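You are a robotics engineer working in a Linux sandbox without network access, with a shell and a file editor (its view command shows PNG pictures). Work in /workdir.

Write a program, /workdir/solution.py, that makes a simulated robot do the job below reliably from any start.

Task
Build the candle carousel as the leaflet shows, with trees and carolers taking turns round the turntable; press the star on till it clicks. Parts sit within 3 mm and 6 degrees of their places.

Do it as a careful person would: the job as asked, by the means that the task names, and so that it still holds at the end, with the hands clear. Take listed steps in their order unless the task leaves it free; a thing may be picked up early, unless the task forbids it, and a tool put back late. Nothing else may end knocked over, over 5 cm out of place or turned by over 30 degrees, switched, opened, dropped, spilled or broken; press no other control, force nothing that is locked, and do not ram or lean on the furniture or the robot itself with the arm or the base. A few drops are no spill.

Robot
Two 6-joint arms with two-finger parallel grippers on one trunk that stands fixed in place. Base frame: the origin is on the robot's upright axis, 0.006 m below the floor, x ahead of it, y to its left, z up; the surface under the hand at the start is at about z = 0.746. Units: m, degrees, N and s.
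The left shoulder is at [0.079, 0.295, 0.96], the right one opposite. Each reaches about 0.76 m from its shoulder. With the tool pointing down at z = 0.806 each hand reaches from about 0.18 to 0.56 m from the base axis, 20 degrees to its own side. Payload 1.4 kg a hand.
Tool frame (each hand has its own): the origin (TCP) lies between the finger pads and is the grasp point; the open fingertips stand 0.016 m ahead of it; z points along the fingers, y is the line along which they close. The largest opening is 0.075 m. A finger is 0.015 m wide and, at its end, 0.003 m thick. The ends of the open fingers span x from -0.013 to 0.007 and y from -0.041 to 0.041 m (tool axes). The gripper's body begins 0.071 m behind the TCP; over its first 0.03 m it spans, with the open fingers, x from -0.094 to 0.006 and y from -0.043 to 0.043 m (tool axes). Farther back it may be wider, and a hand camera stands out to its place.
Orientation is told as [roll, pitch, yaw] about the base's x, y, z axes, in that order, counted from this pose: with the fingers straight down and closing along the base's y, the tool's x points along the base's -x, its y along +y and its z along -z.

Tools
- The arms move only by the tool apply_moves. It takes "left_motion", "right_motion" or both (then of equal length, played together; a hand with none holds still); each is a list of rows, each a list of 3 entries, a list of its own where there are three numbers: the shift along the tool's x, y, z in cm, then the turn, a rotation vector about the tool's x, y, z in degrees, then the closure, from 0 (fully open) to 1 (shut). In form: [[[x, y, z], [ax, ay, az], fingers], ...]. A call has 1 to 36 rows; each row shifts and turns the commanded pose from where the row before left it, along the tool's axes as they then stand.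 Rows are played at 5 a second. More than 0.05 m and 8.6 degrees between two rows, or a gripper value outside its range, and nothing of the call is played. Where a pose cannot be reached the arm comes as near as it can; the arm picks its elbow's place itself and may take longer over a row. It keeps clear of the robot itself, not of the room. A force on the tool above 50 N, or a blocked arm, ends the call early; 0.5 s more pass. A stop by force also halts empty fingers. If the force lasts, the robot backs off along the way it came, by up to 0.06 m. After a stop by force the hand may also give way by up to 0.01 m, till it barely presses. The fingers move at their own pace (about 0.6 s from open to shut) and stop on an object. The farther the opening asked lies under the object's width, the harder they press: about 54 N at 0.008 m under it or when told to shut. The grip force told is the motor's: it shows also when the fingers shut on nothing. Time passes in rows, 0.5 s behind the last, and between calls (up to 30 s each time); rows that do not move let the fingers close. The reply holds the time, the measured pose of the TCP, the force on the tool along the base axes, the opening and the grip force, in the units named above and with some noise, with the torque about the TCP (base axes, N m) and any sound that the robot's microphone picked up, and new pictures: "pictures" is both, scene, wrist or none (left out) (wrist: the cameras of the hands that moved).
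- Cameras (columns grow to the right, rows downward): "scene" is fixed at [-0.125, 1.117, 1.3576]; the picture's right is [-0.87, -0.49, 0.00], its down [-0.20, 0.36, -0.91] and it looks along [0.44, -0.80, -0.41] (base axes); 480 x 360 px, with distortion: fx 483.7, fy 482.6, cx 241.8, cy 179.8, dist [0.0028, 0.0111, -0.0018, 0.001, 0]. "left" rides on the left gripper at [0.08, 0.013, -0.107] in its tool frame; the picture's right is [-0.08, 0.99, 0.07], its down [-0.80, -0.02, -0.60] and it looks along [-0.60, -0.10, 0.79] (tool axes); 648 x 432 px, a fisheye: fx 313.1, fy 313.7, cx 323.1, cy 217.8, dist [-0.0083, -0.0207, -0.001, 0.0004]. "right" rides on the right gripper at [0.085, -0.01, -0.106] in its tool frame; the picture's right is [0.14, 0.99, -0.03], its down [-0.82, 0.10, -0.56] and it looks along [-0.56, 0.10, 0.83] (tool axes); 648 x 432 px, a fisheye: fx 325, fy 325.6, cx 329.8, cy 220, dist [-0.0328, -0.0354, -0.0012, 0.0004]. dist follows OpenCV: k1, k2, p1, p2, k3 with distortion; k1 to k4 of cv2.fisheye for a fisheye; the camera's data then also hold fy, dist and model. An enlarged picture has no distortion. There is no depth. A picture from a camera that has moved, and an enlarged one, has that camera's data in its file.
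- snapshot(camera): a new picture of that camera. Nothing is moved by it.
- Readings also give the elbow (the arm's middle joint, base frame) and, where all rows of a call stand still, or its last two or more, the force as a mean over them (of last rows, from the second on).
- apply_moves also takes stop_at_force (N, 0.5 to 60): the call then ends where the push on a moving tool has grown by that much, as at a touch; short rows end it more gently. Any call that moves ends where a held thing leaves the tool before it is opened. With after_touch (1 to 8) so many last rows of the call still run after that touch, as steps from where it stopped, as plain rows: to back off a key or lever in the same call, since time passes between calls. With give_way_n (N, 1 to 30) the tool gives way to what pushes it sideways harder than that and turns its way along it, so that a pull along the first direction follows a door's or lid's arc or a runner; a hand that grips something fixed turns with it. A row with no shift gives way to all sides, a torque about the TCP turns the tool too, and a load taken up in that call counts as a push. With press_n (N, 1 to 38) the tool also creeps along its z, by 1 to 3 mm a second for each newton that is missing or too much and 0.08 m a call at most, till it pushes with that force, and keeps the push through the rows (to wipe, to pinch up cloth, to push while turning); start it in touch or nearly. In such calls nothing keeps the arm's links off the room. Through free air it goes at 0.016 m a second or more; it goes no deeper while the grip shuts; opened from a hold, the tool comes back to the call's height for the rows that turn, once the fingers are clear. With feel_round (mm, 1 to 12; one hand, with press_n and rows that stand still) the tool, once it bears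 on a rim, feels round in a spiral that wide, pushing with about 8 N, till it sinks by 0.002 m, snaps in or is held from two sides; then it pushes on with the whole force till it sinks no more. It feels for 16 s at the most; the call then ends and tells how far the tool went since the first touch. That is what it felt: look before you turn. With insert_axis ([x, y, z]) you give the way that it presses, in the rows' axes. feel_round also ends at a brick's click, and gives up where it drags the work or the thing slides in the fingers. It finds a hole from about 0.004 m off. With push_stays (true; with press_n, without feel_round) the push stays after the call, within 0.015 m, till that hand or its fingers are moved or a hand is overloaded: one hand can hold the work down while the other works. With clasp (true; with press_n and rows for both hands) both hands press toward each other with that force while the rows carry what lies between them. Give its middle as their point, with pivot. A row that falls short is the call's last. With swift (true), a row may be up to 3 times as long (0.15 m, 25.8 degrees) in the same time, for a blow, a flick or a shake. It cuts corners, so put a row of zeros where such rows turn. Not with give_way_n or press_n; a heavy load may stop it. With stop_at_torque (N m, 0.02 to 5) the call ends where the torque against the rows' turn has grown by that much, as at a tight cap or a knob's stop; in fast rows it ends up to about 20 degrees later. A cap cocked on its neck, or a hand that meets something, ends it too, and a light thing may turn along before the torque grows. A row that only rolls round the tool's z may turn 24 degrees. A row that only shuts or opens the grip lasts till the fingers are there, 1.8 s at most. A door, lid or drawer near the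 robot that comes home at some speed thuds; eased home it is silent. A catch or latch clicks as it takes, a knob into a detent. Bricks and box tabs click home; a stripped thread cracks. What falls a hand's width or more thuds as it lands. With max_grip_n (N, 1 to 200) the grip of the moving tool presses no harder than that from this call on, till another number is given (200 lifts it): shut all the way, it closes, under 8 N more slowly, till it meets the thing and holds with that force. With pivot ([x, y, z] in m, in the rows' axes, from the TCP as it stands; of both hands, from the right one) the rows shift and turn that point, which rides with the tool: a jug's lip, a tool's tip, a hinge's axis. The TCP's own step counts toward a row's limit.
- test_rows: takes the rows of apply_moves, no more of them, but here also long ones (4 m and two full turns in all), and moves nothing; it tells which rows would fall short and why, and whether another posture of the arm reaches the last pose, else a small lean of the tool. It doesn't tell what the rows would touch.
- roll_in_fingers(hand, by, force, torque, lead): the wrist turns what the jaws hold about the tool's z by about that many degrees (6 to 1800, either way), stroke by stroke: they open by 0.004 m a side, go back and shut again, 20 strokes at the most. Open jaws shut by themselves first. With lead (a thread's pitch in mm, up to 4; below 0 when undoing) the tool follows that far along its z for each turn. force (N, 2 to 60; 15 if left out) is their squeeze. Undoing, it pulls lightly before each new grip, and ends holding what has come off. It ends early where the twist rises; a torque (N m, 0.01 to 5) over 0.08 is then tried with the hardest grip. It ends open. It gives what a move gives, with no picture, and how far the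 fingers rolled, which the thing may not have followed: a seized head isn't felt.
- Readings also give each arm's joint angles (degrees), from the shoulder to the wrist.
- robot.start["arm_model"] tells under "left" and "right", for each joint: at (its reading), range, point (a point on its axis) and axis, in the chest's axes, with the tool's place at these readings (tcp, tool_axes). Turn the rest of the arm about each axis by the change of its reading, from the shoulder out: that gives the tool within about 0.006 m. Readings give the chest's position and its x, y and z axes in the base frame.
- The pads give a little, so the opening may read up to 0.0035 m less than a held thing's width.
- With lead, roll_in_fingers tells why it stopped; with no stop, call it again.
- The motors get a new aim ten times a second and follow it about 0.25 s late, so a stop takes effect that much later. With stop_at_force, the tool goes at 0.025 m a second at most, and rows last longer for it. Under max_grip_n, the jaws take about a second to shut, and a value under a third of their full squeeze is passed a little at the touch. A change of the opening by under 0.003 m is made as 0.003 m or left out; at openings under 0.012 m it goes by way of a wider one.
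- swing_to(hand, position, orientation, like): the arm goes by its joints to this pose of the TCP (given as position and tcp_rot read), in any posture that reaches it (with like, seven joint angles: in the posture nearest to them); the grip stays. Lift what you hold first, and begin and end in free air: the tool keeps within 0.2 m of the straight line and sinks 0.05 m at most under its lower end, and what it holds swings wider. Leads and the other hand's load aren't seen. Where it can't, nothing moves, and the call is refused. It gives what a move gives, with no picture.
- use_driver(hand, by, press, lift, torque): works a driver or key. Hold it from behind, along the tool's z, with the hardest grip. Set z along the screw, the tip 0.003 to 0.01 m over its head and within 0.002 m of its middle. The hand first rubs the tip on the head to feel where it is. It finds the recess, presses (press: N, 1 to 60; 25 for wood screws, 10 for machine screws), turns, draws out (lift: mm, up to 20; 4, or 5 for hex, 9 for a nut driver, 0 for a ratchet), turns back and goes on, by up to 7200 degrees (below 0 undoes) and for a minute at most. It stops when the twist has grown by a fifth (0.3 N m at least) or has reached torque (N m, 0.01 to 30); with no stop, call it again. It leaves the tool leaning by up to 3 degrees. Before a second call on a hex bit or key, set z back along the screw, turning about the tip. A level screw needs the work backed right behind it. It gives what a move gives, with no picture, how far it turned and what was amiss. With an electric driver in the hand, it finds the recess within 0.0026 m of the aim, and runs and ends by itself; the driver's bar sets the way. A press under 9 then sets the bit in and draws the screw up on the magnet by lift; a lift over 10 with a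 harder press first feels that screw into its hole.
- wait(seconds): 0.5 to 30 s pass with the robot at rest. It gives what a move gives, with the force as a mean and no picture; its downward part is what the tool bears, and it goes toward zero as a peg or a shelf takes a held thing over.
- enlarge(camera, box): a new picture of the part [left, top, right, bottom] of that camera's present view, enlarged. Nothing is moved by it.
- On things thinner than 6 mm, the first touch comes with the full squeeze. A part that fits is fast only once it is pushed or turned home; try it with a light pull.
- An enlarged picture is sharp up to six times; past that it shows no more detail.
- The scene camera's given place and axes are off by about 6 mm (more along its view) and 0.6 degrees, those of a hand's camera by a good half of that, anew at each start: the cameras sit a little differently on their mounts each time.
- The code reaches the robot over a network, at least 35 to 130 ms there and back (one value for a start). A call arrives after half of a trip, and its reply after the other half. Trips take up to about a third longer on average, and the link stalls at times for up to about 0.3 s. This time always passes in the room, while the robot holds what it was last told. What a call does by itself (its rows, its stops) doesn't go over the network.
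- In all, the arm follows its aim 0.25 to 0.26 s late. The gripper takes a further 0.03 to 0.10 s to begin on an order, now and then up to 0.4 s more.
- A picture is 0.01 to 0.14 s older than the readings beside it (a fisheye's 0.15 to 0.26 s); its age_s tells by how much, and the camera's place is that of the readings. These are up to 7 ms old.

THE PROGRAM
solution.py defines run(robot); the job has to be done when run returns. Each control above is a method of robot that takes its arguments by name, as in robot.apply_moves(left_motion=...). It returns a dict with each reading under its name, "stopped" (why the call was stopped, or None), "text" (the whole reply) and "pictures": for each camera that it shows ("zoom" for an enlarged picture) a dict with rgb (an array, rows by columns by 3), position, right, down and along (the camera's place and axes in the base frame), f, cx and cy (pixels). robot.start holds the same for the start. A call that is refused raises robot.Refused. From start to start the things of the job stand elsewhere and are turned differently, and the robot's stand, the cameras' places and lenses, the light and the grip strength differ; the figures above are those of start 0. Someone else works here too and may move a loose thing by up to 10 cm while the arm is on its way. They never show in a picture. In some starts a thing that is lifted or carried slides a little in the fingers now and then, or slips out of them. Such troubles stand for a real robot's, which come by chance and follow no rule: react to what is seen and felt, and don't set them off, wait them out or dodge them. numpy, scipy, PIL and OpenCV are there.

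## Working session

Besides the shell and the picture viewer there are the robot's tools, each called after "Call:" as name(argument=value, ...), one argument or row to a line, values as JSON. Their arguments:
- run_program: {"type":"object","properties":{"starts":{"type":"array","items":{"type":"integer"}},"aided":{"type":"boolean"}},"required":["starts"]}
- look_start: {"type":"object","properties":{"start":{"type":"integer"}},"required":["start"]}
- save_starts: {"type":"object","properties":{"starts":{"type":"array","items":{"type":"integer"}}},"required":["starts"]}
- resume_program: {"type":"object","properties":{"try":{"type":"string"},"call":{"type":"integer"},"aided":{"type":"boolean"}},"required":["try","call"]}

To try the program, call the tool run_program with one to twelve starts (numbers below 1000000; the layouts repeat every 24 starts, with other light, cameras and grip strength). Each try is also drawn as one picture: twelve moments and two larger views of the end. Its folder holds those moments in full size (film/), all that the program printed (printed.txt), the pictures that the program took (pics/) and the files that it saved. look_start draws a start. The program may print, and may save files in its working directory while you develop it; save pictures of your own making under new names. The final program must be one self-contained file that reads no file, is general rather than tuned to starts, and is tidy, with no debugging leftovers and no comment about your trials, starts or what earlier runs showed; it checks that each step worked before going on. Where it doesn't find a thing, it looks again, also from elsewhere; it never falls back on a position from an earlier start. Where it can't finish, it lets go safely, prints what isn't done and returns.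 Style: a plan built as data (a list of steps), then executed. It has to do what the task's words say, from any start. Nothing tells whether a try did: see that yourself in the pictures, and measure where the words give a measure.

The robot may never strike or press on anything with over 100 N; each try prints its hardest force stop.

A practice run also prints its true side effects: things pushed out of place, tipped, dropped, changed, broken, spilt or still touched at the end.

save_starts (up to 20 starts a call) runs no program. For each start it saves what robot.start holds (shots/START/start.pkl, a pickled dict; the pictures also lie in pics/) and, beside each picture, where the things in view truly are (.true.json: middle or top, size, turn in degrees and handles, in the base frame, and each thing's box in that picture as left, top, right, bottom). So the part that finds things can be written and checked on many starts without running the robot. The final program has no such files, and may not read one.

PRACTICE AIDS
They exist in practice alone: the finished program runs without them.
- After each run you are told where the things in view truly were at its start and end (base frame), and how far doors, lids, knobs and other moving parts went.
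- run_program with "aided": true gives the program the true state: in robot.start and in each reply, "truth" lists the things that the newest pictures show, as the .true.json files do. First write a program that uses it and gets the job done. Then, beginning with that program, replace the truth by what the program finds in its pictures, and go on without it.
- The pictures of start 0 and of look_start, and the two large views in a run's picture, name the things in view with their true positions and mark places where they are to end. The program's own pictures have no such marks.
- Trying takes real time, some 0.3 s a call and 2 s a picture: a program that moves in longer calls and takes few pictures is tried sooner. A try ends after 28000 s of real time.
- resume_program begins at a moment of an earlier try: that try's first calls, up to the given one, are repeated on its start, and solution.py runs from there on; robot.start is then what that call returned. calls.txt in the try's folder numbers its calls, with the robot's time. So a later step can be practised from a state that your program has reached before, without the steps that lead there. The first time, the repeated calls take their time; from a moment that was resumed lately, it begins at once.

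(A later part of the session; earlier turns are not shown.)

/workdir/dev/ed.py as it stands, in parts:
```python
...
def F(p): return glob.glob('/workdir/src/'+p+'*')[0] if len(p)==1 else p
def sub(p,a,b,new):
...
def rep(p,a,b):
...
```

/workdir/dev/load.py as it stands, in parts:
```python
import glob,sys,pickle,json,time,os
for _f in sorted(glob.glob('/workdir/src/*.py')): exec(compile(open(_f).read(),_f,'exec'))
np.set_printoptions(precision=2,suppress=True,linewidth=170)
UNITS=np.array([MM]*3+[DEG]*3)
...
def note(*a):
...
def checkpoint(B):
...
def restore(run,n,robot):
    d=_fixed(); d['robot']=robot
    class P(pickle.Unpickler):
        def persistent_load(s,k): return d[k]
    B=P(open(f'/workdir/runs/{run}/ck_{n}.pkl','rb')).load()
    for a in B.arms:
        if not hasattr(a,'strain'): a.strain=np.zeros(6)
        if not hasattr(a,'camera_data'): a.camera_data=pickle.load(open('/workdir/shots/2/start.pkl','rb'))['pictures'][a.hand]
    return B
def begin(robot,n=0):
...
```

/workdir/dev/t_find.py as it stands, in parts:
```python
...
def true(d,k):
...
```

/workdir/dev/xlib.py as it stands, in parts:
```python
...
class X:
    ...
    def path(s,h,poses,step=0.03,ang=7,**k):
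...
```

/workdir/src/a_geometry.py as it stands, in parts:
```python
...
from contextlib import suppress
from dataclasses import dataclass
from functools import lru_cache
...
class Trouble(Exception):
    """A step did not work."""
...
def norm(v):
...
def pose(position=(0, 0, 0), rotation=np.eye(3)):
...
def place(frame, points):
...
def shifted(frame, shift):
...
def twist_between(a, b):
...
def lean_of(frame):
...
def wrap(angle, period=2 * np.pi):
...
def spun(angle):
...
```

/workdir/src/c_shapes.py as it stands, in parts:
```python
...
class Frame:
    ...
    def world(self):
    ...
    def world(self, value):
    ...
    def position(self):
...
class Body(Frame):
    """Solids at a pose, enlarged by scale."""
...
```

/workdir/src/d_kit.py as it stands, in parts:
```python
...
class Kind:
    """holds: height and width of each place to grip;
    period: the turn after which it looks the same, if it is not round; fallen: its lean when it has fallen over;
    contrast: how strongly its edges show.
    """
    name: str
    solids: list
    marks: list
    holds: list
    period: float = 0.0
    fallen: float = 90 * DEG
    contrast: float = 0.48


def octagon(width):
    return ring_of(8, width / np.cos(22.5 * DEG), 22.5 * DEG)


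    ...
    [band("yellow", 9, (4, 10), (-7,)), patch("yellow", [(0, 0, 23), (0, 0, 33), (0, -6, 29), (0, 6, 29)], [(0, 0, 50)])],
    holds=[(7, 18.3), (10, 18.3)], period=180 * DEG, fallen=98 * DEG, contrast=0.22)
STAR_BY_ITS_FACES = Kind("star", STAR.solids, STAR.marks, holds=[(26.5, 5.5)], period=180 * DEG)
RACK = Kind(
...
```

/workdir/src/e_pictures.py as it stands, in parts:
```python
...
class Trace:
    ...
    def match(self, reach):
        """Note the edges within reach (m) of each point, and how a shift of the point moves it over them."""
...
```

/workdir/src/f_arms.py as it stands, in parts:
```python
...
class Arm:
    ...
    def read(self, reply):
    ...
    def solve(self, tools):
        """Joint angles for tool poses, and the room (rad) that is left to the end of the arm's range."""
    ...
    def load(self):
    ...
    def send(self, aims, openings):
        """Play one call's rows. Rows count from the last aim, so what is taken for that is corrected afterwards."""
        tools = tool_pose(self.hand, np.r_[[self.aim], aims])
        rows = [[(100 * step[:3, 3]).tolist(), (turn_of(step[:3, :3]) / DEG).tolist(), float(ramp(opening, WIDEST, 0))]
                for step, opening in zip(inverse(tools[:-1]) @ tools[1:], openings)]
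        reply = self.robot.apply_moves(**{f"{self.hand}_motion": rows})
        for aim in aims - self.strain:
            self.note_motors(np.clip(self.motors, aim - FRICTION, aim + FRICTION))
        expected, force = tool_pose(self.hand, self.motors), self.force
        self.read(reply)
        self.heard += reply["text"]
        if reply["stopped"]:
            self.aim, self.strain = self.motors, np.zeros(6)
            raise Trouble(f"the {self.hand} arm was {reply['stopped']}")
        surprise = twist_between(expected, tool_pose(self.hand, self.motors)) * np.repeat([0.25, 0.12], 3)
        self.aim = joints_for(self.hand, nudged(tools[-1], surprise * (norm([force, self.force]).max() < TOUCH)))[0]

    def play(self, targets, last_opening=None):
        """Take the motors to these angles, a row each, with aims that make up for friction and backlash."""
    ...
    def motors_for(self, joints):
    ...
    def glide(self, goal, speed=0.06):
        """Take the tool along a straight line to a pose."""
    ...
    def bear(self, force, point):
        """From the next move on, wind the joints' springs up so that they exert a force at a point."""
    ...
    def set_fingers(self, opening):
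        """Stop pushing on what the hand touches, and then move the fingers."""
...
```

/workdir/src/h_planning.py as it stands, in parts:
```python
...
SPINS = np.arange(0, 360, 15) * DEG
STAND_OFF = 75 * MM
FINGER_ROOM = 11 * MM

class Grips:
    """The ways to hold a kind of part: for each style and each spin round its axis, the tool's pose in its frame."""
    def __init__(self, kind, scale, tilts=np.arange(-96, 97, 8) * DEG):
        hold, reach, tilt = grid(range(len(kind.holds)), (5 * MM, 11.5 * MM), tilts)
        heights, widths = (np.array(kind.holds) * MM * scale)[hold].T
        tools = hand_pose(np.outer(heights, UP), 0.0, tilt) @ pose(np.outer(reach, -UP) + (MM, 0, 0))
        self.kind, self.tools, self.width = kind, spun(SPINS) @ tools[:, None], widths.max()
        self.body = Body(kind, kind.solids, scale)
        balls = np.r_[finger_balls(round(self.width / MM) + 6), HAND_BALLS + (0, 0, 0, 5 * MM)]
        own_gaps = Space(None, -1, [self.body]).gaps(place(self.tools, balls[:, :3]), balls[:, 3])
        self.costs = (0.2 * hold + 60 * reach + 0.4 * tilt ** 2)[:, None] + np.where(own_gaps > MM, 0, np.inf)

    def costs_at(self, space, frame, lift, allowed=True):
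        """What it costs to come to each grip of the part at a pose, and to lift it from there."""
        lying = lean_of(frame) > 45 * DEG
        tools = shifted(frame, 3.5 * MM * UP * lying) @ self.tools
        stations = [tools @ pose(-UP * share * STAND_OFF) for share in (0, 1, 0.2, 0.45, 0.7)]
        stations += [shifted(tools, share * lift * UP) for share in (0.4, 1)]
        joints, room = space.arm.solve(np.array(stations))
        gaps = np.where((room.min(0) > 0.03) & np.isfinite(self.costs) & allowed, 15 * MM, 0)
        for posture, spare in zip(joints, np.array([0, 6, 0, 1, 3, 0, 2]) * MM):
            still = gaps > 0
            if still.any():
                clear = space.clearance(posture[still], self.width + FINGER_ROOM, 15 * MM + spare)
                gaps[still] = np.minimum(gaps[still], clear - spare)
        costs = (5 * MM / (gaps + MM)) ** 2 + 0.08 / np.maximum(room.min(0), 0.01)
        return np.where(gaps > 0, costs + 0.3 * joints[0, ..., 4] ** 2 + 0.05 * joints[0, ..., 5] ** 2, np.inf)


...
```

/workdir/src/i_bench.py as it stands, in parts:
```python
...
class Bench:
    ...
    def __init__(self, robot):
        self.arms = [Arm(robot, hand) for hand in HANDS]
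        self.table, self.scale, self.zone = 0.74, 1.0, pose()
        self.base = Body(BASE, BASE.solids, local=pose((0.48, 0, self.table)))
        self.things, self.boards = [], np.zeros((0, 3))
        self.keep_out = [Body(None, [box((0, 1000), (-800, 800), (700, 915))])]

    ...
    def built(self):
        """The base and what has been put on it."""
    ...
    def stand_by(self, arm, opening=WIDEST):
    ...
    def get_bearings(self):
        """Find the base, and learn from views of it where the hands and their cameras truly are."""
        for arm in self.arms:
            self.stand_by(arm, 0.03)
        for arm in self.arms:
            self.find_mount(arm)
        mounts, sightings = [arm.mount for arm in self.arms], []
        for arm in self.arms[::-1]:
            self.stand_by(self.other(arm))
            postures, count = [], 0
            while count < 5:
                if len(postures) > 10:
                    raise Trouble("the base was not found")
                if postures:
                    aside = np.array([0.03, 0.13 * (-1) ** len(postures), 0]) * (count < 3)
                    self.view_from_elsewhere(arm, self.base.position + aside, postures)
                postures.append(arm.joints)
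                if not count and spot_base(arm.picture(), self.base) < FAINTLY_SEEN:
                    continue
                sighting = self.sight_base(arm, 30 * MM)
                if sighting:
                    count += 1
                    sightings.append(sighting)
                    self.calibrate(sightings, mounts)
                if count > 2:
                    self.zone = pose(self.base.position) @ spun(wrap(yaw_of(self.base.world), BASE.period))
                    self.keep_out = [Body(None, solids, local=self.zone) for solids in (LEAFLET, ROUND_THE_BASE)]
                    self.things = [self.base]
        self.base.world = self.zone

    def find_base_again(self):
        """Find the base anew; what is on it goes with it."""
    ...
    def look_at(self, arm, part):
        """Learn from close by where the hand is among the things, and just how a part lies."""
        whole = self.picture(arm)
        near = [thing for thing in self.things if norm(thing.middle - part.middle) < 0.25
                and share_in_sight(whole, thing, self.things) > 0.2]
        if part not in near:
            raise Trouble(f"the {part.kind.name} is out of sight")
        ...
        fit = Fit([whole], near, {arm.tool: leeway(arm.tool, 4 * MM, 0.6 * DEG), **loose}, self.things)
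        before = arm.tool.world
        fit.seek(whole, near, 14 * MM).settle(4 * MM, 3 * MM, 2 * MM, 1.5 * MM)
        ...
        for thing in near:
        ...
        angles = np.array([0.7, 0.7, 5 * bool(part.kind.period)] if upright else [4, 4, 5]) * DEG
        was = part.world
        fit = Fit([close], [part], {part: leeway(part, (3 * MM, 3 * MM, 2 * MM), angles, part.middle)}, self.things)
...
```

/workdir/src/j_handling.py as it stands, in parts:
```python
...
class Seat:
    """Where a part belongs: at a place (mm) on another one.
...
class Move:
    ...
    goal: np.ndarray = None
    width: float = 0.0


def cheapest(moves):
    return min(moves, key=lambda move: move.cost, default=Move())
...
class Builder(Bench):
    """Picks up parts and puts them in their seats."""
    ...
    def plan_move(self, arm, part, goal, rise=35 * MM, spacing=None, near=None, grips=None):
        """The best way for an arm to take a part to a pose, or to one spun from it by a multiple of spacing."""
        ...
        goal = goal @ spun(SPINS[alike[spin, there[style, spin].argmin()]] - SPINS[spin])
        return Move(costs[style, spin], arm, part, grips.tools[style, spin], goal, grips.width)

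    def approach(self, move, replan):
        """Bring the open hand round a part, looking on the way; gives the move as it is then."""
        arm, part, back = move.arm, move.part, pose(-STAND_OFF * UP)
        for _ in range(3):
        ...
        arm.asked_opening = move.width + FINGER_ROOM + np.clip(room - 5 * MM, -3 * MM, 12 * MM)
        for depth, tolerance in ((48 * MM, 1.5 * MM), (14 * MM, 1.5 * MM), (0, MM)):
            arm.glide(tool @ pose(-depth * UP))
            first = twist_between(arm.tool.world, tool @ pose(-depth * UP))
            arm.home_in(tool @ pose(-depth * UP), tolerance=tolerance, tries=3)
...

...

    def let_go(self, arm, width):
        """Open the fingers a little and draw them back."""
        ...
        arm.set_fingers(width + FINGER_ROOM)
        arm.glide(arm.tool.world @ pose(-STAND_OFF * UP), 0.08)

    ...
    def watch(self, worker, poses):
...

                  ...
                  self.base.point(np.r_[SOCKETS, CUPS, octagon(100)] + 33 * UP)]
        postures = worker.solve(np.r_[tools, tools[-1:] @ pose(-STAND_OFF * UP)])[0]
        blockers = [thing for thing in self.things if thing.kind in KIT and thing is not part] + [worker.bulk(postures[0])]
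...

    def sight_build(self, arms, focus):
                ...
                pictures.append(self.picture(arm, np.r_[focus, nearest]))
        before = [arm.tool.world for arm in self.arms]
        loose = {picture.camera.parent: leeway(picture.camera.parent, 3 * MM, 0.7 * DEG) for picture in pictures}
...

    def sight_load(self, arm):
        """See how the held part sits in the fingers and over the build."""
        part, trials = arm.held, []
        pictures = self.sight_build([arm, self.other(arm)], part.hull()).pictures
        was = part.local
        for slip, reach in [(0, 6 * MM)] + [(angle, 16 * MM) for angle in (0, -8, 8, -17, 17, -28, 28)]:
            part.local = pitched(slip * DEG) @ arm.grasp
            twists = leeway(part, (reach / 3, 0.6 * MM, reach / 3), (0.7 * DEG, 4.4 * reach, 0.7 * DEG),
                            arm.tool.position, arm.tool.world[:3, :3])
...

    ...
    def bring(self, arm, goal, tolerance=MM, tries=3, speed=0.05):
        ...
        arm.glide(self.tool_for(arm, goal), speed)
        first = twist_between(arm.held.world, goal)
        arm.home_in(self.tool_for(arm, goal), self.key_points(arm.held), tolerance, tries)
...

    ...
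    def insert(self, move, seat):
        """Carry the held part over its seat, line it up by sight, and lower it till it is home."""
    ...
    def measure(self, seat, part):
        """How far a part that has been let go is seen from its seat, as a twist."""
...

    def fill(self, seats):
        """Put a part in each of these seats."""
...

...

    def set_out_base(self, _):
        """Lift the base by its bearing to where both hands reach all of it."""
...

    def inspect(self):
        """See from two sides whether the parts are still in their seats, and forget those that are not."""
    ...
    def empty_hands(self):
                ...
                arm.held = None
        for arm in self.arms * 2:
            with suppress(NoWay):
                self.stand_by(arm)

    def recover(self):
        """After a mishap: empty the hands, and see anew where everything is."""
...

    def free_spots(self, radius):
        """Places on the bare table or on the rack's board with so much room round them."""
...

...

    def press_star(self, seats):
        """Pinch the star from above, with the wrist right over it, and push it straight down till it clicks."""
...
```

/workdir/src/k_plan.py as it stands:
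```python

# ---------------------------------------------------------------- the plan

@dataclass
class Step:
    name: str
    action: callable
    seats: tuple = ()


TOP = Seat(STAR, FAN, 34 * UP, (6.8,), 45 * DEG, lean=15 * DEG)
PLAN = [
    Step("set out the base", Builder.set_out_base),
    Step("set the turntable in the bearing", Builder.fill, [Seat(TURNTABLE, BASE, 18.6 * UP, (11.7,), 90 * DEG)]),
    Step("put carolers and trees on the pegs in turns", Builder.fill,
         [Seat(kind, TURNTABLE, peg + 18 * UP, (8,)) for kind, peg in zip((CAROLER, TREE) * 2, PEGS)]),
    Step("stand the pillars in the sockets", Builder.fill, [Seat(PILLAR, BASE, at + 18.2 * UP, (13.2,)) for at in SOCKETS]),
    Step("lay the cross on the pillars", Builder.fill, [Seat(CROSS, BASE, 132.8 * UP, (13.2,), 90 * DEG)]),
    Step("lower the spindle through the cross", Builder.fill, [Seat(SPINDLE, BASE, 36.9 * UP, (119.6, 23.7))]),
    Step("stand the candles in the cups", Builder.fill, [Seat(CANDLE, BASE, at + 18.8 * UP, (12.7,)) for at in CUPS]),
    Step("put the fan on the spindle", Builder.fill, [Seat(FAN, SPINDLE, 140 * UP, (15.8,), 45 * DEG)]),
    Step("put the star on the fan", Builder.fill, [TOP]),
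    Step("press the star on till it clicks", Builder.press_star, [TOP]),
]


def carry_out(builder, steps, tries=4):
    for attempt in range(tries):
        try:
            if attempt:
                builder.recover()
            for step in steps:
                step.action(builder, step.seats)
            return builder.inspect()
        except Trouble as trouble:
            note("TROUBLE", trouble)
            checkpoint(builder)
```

View /tmp/m.png

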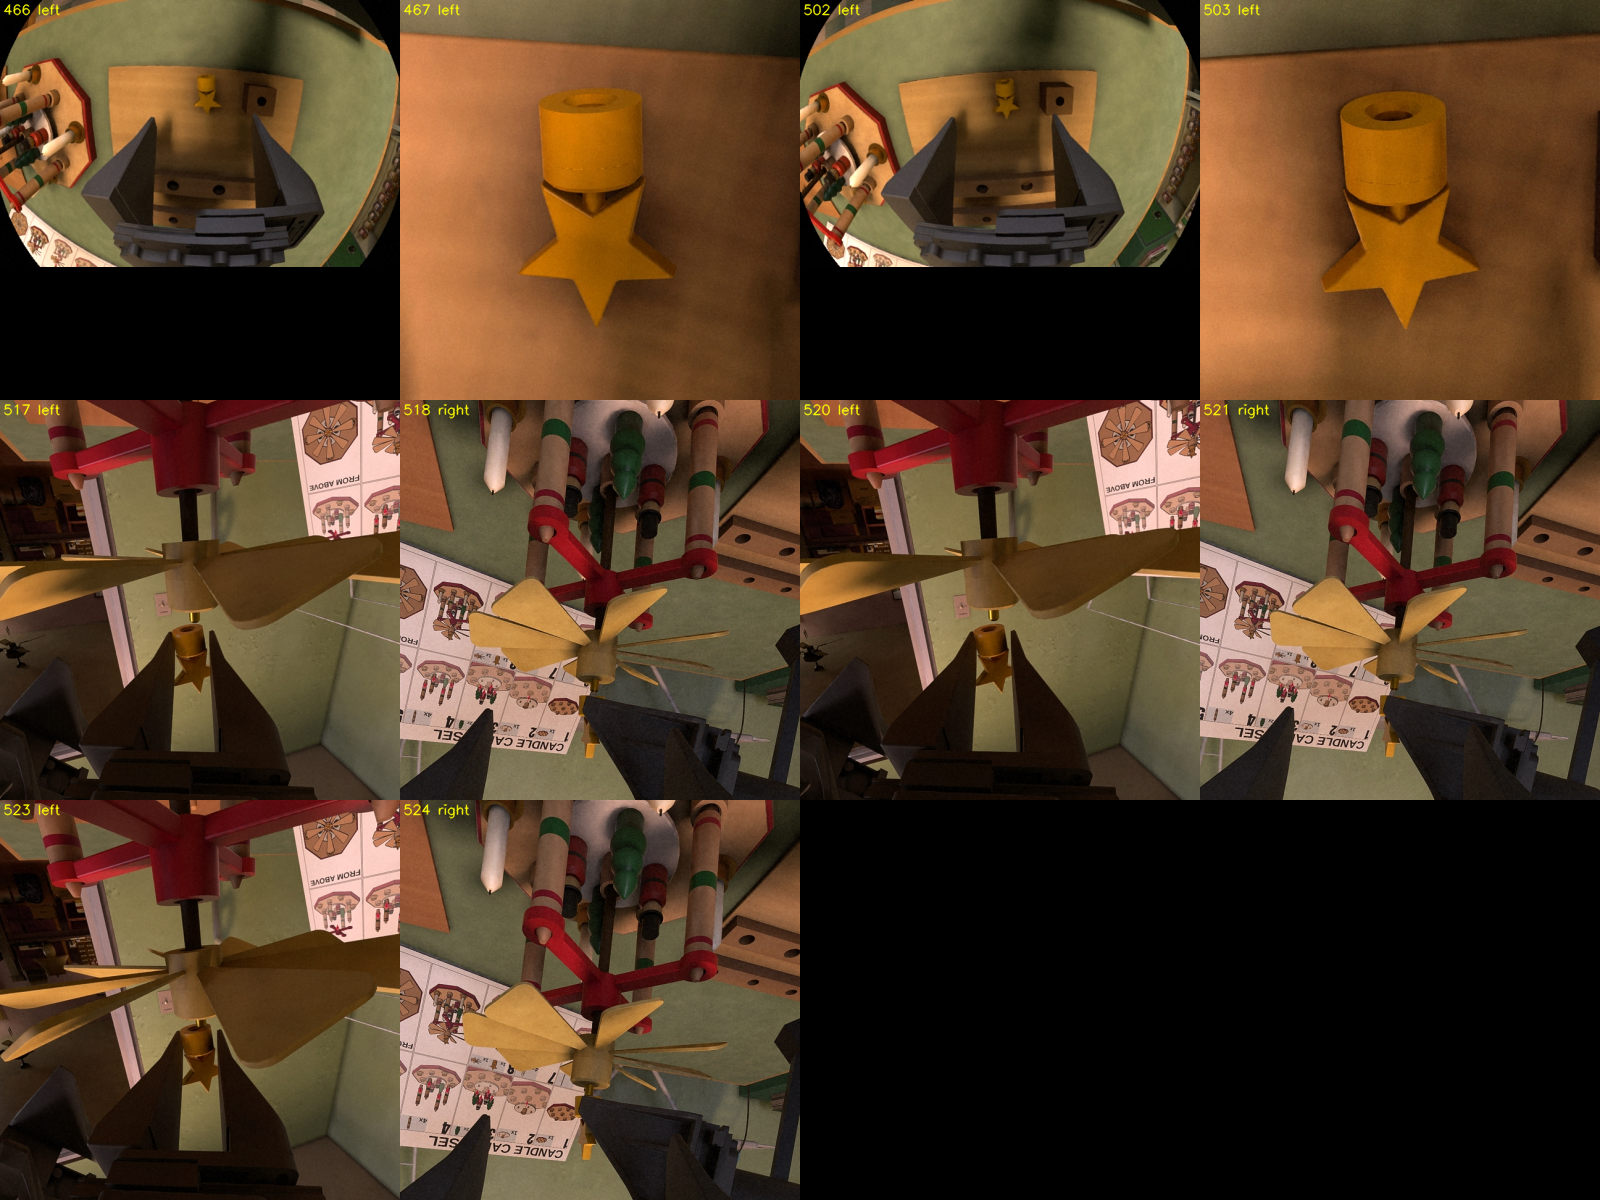

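```bash
cd /workdir/dev; cat ed.py; python - <<'X'
import json,glob
for s in (0,1,2,3):
    for f in sorted(glob.glob(f'/workdir/shots/{s}/pics/*scene.true.json')):
        t=json.load(open(f)); t=t if isinstance(t,list) else t.get('things',t)
        for x in t:
            if 'star' in str(x.get('name')): print(s,x)
X
cat > t_press.py <<'X'
from viz import *
class R: pass
for run,n in (('019_start0',552),('019_start1',574)):
    B=restore(run,n,R()); star=[t for t in B.things if t.kind is STAR][0]
    grips=Grips(STAR_BY_ITS_FACES,B.scale,np.arange(-54,35,4)*DEG)
    lever=norm(place(grips.tools, WRIST[None])[..., 0, :2]); grips.costs+=300*lever**2
    b0=B.base.world
    for pos in ((.384,-.022),(.372,.066),(.40,.04),(.42,.07),(.42,0),(.45,0),(.48,.05)):
        B.base.world=pose((*pos,B.table+.008),b0[:3,:3]); out=[]
        s0=star.world
        for k in range(4):
            star.world=s0@spun(k*45*DEG)
            m=cheapest(B.plan_move(a,star,star.world,grips=grips) for a in B.arms)
            out.append((m.arm.hand[0],round(float(m.cost),1),int(1000*norm(place(m.grip,WRIST)[:2]))))
        star.world=s0
        print(run,round(B.scale,2),pos,out)
for run,n in (('019_start0',473),('019_start1',516)):
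    B=restore(run,n,R()); star=[t for t in B.things if t.kind is STAR][0]; print(lean_of(star.world)/DEG, star.world[2,:3], star.position[2]-B.table)
X
python t_press.py
```

```text
import glob
def F(p): return glob.glob('/workdir/src/'+p+'*')[0] if len(p)==1 else p
def sub(p,a,b,new):
    p=F(p); s=open(p).read(); assert s.count(a)==1,(a,s.count(a)); i=s.index(a); j=s.index(b,i+1) if b else len(s); open(p,'w').write(s[:i]+new+s[j:])
def rep(p,a,b):
    p=F(p); s=open(p).read(); assert s.count(a)==1,(a,s.count(a)); open(p,'w').write(s.replace(a,b))
019_start0 1.04 (0.384, -0.022) [('r', 3.9, 71), ('r', 2.9, 54), ('l', 5.3, 105), ('l', 3.3, 71)]
019_start0 1.04 (0.372, 0.066) [('l', 4.1, 71), ('r', 3.9, 88), ('l', 5.5, 88), ('l', 2.8, 54)]
019_start0 1.04 (0.4, 0.04) [('l', 4.5, 88), ('r', 3.9, 88), ('l', 5.9, 105), ('l', 3.1, 71)]
019_start0 1.04 (0.42, 0.07) [('l', 4.2, 88), ('r', 5.4, 105), ('l', 8.8, 105), ('l', 3.2, 71)]
019_start0 1.04 (0.42, 0) [('r', 4.5, 88), ('r', 3.4, 71), ('l', 6.5, 105), ('l', 3.4, 71)]
019_start0 1.04 (0.45, 0) [('r', 5.4, 105), ('r', 4.4, 88), ('r', 12.2, 172), ('l', 4.1, 88)]
019_start0 1.04 (0.48, 0.05) [('l', 5.1, 105), ('l', inf, 223), ('l', 13.9, 172), ('l', 4.0, 88)]
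019_start1 0.93 (0.384, -0.022) [('r', 2.3, 36), ('r', 2.3, 36), ('l', 3.2, 71), ('l', 2.8, 54)]
019_start1 0.93 (0.372, 0.066) [('r', 3.3, 71), ('r', 2.7, 54), ('l', 2.7, 54), ('l', 2.2, 36)]
019_start1 0.93 (0.4, 0.04) [('r', 3.2, 71), ('r', 2.8, 54), ('l', 3.0, 54), ('l', 2.5, 54)]
019_start1 0.93 (0.42, 0.07) [('l', 4.3, 71), ('r', 4.1, 88), ('l', 3.3, 54), ('l', 2.4, 54)]
019_start1 0.93 (0.42, 0) [('r', 2.7, 54), ('r', 2.7, 54), ('l', 3.4, 71), ('l', 2.9, 54)]
019_start1 0.93 (0.45, 0) [('r', 3.2, 71), ('r', 3.3, 71), ('l', 4.2, 88), ('l', 3.2, 71)]
019_start1 0.93 (0.48, 0.05) [('l', 5.6, 105), ('r', 7.0, 105), ('l', 4.5, 88), ('l', 3.1, 71)]
101.12036726787298 [-0.97  0.14 -0.19] 0.014763648489855674
103.619234018169 [ 0.97  0.07 -0.24] 0.013166131971421913
```

```bash
cd /workdir/dev; cat > e1.py <<'X'
from ed import *
# kit
sub('d','''    """holds: height''','''def octagon''','''    """A kind of part.

    holds: height and width of each place to grip; facing: the hand's spin round the part, where that place is flat;
    period: the turn after which it looks the same, if it is not round; fallen: its lean when it has fallen over;
    contrast: how strongly its edges show; stand_off: from how far (m) the hand comes straight at it.
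    """
    name: str
    solids: list
    marks: list
    holds: list
    facing: float = None
    period: float = 0.0
    fallen: float = 90 * DEG
    contrast: float = 0.48
    stand_off: float = 75 * MM


''')
rep('d','holds=[(7, 18.3), (10, 18.3)], period=180 * DEG, fallen=98 * DEG, contrast=0.22)','holds=[(26, 26)], facing=0.0, period=180 * DEG, fallen=101 * DEG, contrast=0.22)')
rep('d','''STAR_BY_ITS_FACES = Kind("star", STAR.solids, STAR.marks, holds=[(26.5, 5.5)], period=180 * DEG)''','''STAR_BY_ITS_FACES = replace(STAR, holds=[(26.5, 5.5)], facing=90 * DEG, stand_off=42 * MM)''')
rep('a','from dataclasses import dataclass','from dataclasses import dataclass, replace')
# grips
rep('h','STAND_OFF = 75 * MM\n','')
rep('h','''        self.costs = (0.2 * hold + 60 * reach + 0.4 * tilt ** 2)[:, None] + np.where(own_gaps > MM, 0, np.inf)''','''        fitting = own_gaps > MM if kind.facing is None else np.abs(wrap(SPINS - kind.facing, np.pi)) < DEG
        self.costs = (0.2 * hold + 60 * reach + 0.4 * tilt ** 2)[:, None] + np.where(fitting, 0, np.inf)''')
rep('h','share * STAND_OFF','share * self.kind.stand_off')
rep('h','''        lying = lean_of(frame) > 45 * DEG
''','''        lying = lean_of(frame) > 45 * DEG
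''')
# handling
rep('j','''    width: float = 0.0

''','''    width: float = 0.0
    stand_off: float = Kind.stand_off

''')
rep('j','goal, grips.width)','goal, grips.width, grips.kind.stand_off)')
rep('j','move.arm, move.part, pose(-STAND_OFF * UP)','move.arm, move.part, pose(-move.stand_off * UP)')
rep('j','((48 * MM, 1.5 * MM),','((0.65 * move.stand_off, 1.5 * MM),')
rep('j','def let_go(self, arm, width):','def let_go(self, arm, width, stand_off=Kind.stand_off):')
rep('j','arm.glide(arm.tool.world @ pose(-STAND_OFF * UP), 0.08)','arm.glide(arm.tool.world @ pose(-stand_off * UP), 0.08)')
rep('j','tools[-1:] @ pose(-STAND_OFF * UP)','tools[-1:] @ pose(-part.kind.stand_off * UP)')
rep('j','''        part, trials = arm.held, []
''','''        part, trials = arm.held, []
        wobble = (0.7 if part.kind.facing is None else 3) * DEG
''')
rep('j','(0.7 * DEG, 4.4 * reach, 0.7 * DEG)','(wobble, 4.4 * reach, wobble)')
sub('j','    def press_star','','''    def has_clicked(self):
        return any(word in arm.heard for arm in self.arms for word in ("click", "snap"))

    def press_star(self, seat):
        """Pinch the star from above, with the wrist over it, and push it straight down till it clicks."""
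        if self.has_clicked():
            return
        star, grips = self.seated[seat], Grips(STAR_BY_ITS_FACES, self.scale, np.arange(-54, 35, 4) * DEG)
        grips.costs += 600 * (place(grips.tools, WRIST[None])[..., 0, :2] ** 2).sum(-1)
        move = cheapest(self.plan_move(arm, star, star.world, grips=grips) for arm in self.arms)
        if move.cost == np.inf:
            raise Trouble("no hand can press the star")
        arm = move.arm
        checkpoint(self)
        note("PRESS", arm.hand, move.cost, "lever", norm(place(move.grip, WRIST)[:2]) / MM)
        move = self.approach(move, lambda near: self.plan_move(arm, star, star.world, near=near, grips=grips))
        arm.set_fingers(0)
        note(" pinched", arm.opening / MM, arm.joints / DEG)
        rest = arm.tool.world
        for force in range(6, 39, 3):
            if abs(arm.opening - move.width) < 3.5 * MM and not self.has_clicked():
                arm.bear(-force * UP, star.middle)
                arm.play([arm.motors_for(arm.solve(rest)[0])] * 3)
                note(" press", force, arm.force, twist_between(rest, arm.tool.world) / UNITS, arm.heard)
        arm.bear(0 * UP, star.middle)
        arm.play([arm.motors_for(arm.solve(shifted(rest, -2 * MM * UP))[0])] * 3)
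        self.let_go(arm, move.width + FINGER_ROOM, move.stand_off)
        self.measure(seat, star)
        if not self.has_clicked():
            raise Trouble("the star did not click")

    def approve(self):
        if not self.inspect():
            raise Trouble("a part has left its seat")
''')
sub('j','    def recover(self):','    def free_spots','''    def locate_base(self):
        """Find the base; when it has been found before, see also what is still on it."""
        if not self.calibrated:
            return self.get_bearings()
        self.keep_out[1:] = [Body(None, ROUND_THE_BASE, local=self.base.world)]
        self.find_base_again()
        if self.seated:
            self.inspect()

''')
rep('j','def set_out_base(self, _):','def set_out_base(self):')
rep('j','def fill(self, seats):','def fill(self, *seats):')
rep('j','''        for arm in self.arms * 2:
            with suppress(NoWay):
                self.stand_by(arm)
''','''        for arm in self.arms * 2:
            with suppress(NoWay):
                self.stand_by(arm)
''')
rep('i','self.table, self.scale, self.zone = 0.74, 1.0, pose()','self.calibrated, self.table, self.scale, self.zone = False, 0.74, 1.0, pose()')
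rep('i','''        self.base.world = self.zone
''','''        self.base.world, self.calibrated = self.zone, True
''')
rep('f','self.heard += reply["text"]','self.heard += str(reply.get("heard") or "")')
rep('j','first = twist_between(arm.tool.world, tool @ pose(-depth * UP))','first = twist_between(arm.tool.world, tool @ pose(-depth * UP))  # dev')
rep('j','first = twist_between(arm.held.world, goal)','first = twist_between(arm.held.world, goal)  # dev')
rep('j','was = part.local','was = part.local  # dev')
rep('j','before = [arm.tool.world for arm in self.arms]','before = [arm.tool.world for arm in self.arms]  # dev')
rep('i','before = arm.tool.world','before = arm.tool.world  # dev')
rep('i','was = part.world','was = part.world  # dev')
open(F('k'),'w').write('''

# ---------------------------------------------------------------- the plan

@dataclass
class Step:
    """A step of the job. Its action leaves out whatever is done already, so the plan can be gone through again."""
    name: str
    action: callable
    seats: tuple = ()


TOP = Seat(STAR, FAN, 33 * UP, (7.8,), 45 * DEG, lean=15 * DEG)
PLAN = [
    Step("free the hands", Builder.empty_hands),
    Step("find the base", Builder.locate_base),
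    Step("find the parts", Builder.take_stock),
    Step("set out the base", Builder.set_out_base),
    Step("set the turntable in the bearing", Builder.fill, [Seat(TURNTABLE, BASE, 18.6 * UP, (11.7,), 90 * DEG)]),
    Step("put carolers and trees on the pegs in turns", Builder.fill,
         [Seat(kind, TURNTABLE, peg + 18 * UP, (8,)) for kind, peg in zip((CAROLER, TREE) * 2, PEGS)]),
    Step("stand the pillars in the sockets", Builder.fill, [Seat(PILLAR, BASE, at + 18.2 * UP, (13.2,)) for at in SOCKETS]),
    Step("lay the cross on the pillars", Builder.fill, [Seat(CROSS, BASE, 132.8 * UP, (13.2,), 90 * DEG)]),
    Step("lower the spindle through the cross", Builder.fill, [Seat(SPINDLE, BASE, 36.9 * UP, (119.6, 23.7))]),
    Step("stand the candles in the cups", Builder.fill, [Seat(CANDLE, BASE, at + 18.8 * UP, (12.7,)) for at in CUPS]),
    Step("put the fan on the spindle", Builder.fill, [Seat(FAN, SPINDLE, 140 * UP, (15.8,), 45 * DEG)]),
    Step("put the star on the fan", Builder.fill, [TOP]),
    Step("press the star on till it clicks", Builder.press_star, [TOP]),
    Step("look the carousel over", Builder.approve),
    Step("take the hands clear", Builder.empty_hands),
]
FRUITLESS_ROUNDS = 4


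def carry_out(builder, steps, mishaps):
    """Do the steps in their order till one fails; gives those that are not done."""
    for index, step in enumerate(steps):
        try:
            step.action(builder, *step.seats)
        except mishaps as mishap:
            print(f"Could not {step.name}: {mishap}.")
            note("TROUBLE", step.name, ":", mishap)
            checkpoint(builder)
            return steps[index:]
    return []


def run(robot):
    builder, mishaps = Builder(robot), (Trouble, robot.Refused)
    builder = RESUMED or builder  # dev
    fruitless, most_seated = 0, 0
    while fruitless < FRUITLESS_ROUNDS:
        undone = carry_out(builder, PLAN, mishaps)
        if not undone:
            return print("The carousel is built.")
        fruitless = 0 if len(builder.seated) > most_seated else fruitless + 1
        most_seated = max(most_seated, len(builder.seated))
    carry_out(builder, PLAN[-1:], mishaps)
    print("Not done: " + "; ".join(step.name for step in undone if not builder.has_done(step)) + ".")
'''.replace(" if not builder.has_done(step)",""))
X
python e1.py; cat > mksol.sh <<'Y'
#!/bin/sh
# usage: mksol.sh [run call firststep [laststep [rounds]]]   (firststep 0 = with recovery)
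mkdir -p /workdir/frozen; D=$(mktemp -d /workdir/frozen/XXXXXX); cp /workdir/src/*.py $D; chmod 755 $D
cat > /workdir/solution.py <<X
import os; os.environ['OPENBLAS_NUM_THREADS']='1'; os.environ['SRC']='$D'
import sys; sys.path.insert(0,'/workdir/dev')
import load as L, traceback
def run(robot):
    robot=L.begin(robot,${2:-0}); RUN='$1'; L.RESUMED=L.restore(RUN,${2:-0},robot) if RUN else L.Builder(robot)
    if RUN: L.Builder.__init__=lambda *a: None
    L.FRUITLESS_ROUNDS=${5:-4}; inner=L.carry_out; first=[${3:-0}]
    def carry_out(b,steps,m):
        k,first[0]=first[0],0
        return inner(b,steps[k:${4:-99}] if len(steps)>1 else steps,m)
    L.carry_out=carry_out
    try: L.run(robot)
    except Exception: L.note('CRASH',traceback.format_exc()[-900:])
    L.note('END'); L.checkpoint(L.RESUMED)
X
Y
sed -i "s#glob.glob('/workdir/src/\*.py')#glob.glob(os.environ.get('SRC','/workdir/src')+'/*.py')#" load.py
python - <<'X'
from ed import *
rep('/workdir/dev/load.py',"    for a in B.arms:\n","    if not hasattr(B,'calibrated'): B.calibrated=True\n    for a in B.arms:\n")
X
cat > build.py <<'X'
import glob,re
s=''.join(open(f).read() for f in sorted(glob.glob('/workdir/src/*.py')))
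out=[l for l in s.split('\n') if not re.match(r'\s*(note|checkpoint)\(',l) and not l.endswith('# dev')]
import sys
t='\n'.join(out); compile(t,'solution','exec'); open(sys.argv[1] if len(sys.argv)>1 else '/workdir/solution.py','w').write(t)
print(len(out),'lines; long:',[i+1 for i,l in enumerate(out) if len(l)>120])
X
python build.py /tmp/sol.py; grep -n STAND_OFF /tmp/sol.py; sed -i 's/+=300/+=600/' t_press.py; python t_press.py | head -7; sh mksol.sh; du -sh ../runs; df -h /workdir | tail -1
```

```text
2168 lines; long: [528, 648, 831, 854, 1187, 1564, 1615, 1739, 1799, 1806, 2068, 2133]
019_start0 1.04 (0.384, -0.022) [('r', 3.4, 52), ('r', 2.6, 34), ('r', 5.1, 68), ('l', 3.4, 52)]
019_start0 1.04 (0.372, 0.066) [('l', 3.1, 34), ('r', 5.7, 85), ('l', 3.9, 52), ('l', 2.2, 34)]
019_start0 1.04 (0.4, 0.04) [('l', 4.1, 52), ('r', 5.7, 85), ('l', 5.1, 68), ('l', 3.0, 34)]
019_start0 1.04 (0.42, 0.07) [('l', 3.7, 52), ('r', 8.1, 101), ('l', 6.2, 68), ('l', 3.0, 34)]
019_start0 1.04 (0.42, 0) [('r', 6.0, 85), ('r', 4.4, 68), ('l', 6.9, 85), ('l', 4.2, 68)]
019_start0 1.04 (0.45, 0) [('r', 8.0, 101), ('r', 6.1, 85), ('r', 16.2, 146), ('l', 5.9, 85)]
019_start0 1.04 (0.48, 0.05) [('l', 7.7, 101), ('l', inf, 223), ('l', 18.9, 146), ('l', 5.8, 85)]
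1.6G	../runs
/dev/vda        252G  3.4G   78G   5% /
```

```bash
cd /workdir; cat solution.py | head -5; (for i in $(seq 1 400); do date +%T; ps -eo rss,pcpu,cmd --sort=-rss | head -8 | cut -c1-90; free -m | sed -n 2p; sleep 30; done > /tmp/mon.txt 2>&1 &) ; echo ok
```

```text
import os; os.environ['OPENBLAS_NUM_THREADS']='1'; os.environ['SRC']='/workdir/frozen/rj2Ij6'
import sys; sys.path.insert(0,'/workdir/dev')
import load as L, traceback
def run(robot):
    robot=L.begin(robot,0); RUN=''; L.RESUMED=L.restore(RUN,0,robot) if RUN else L.Builder(robot)
ok
```

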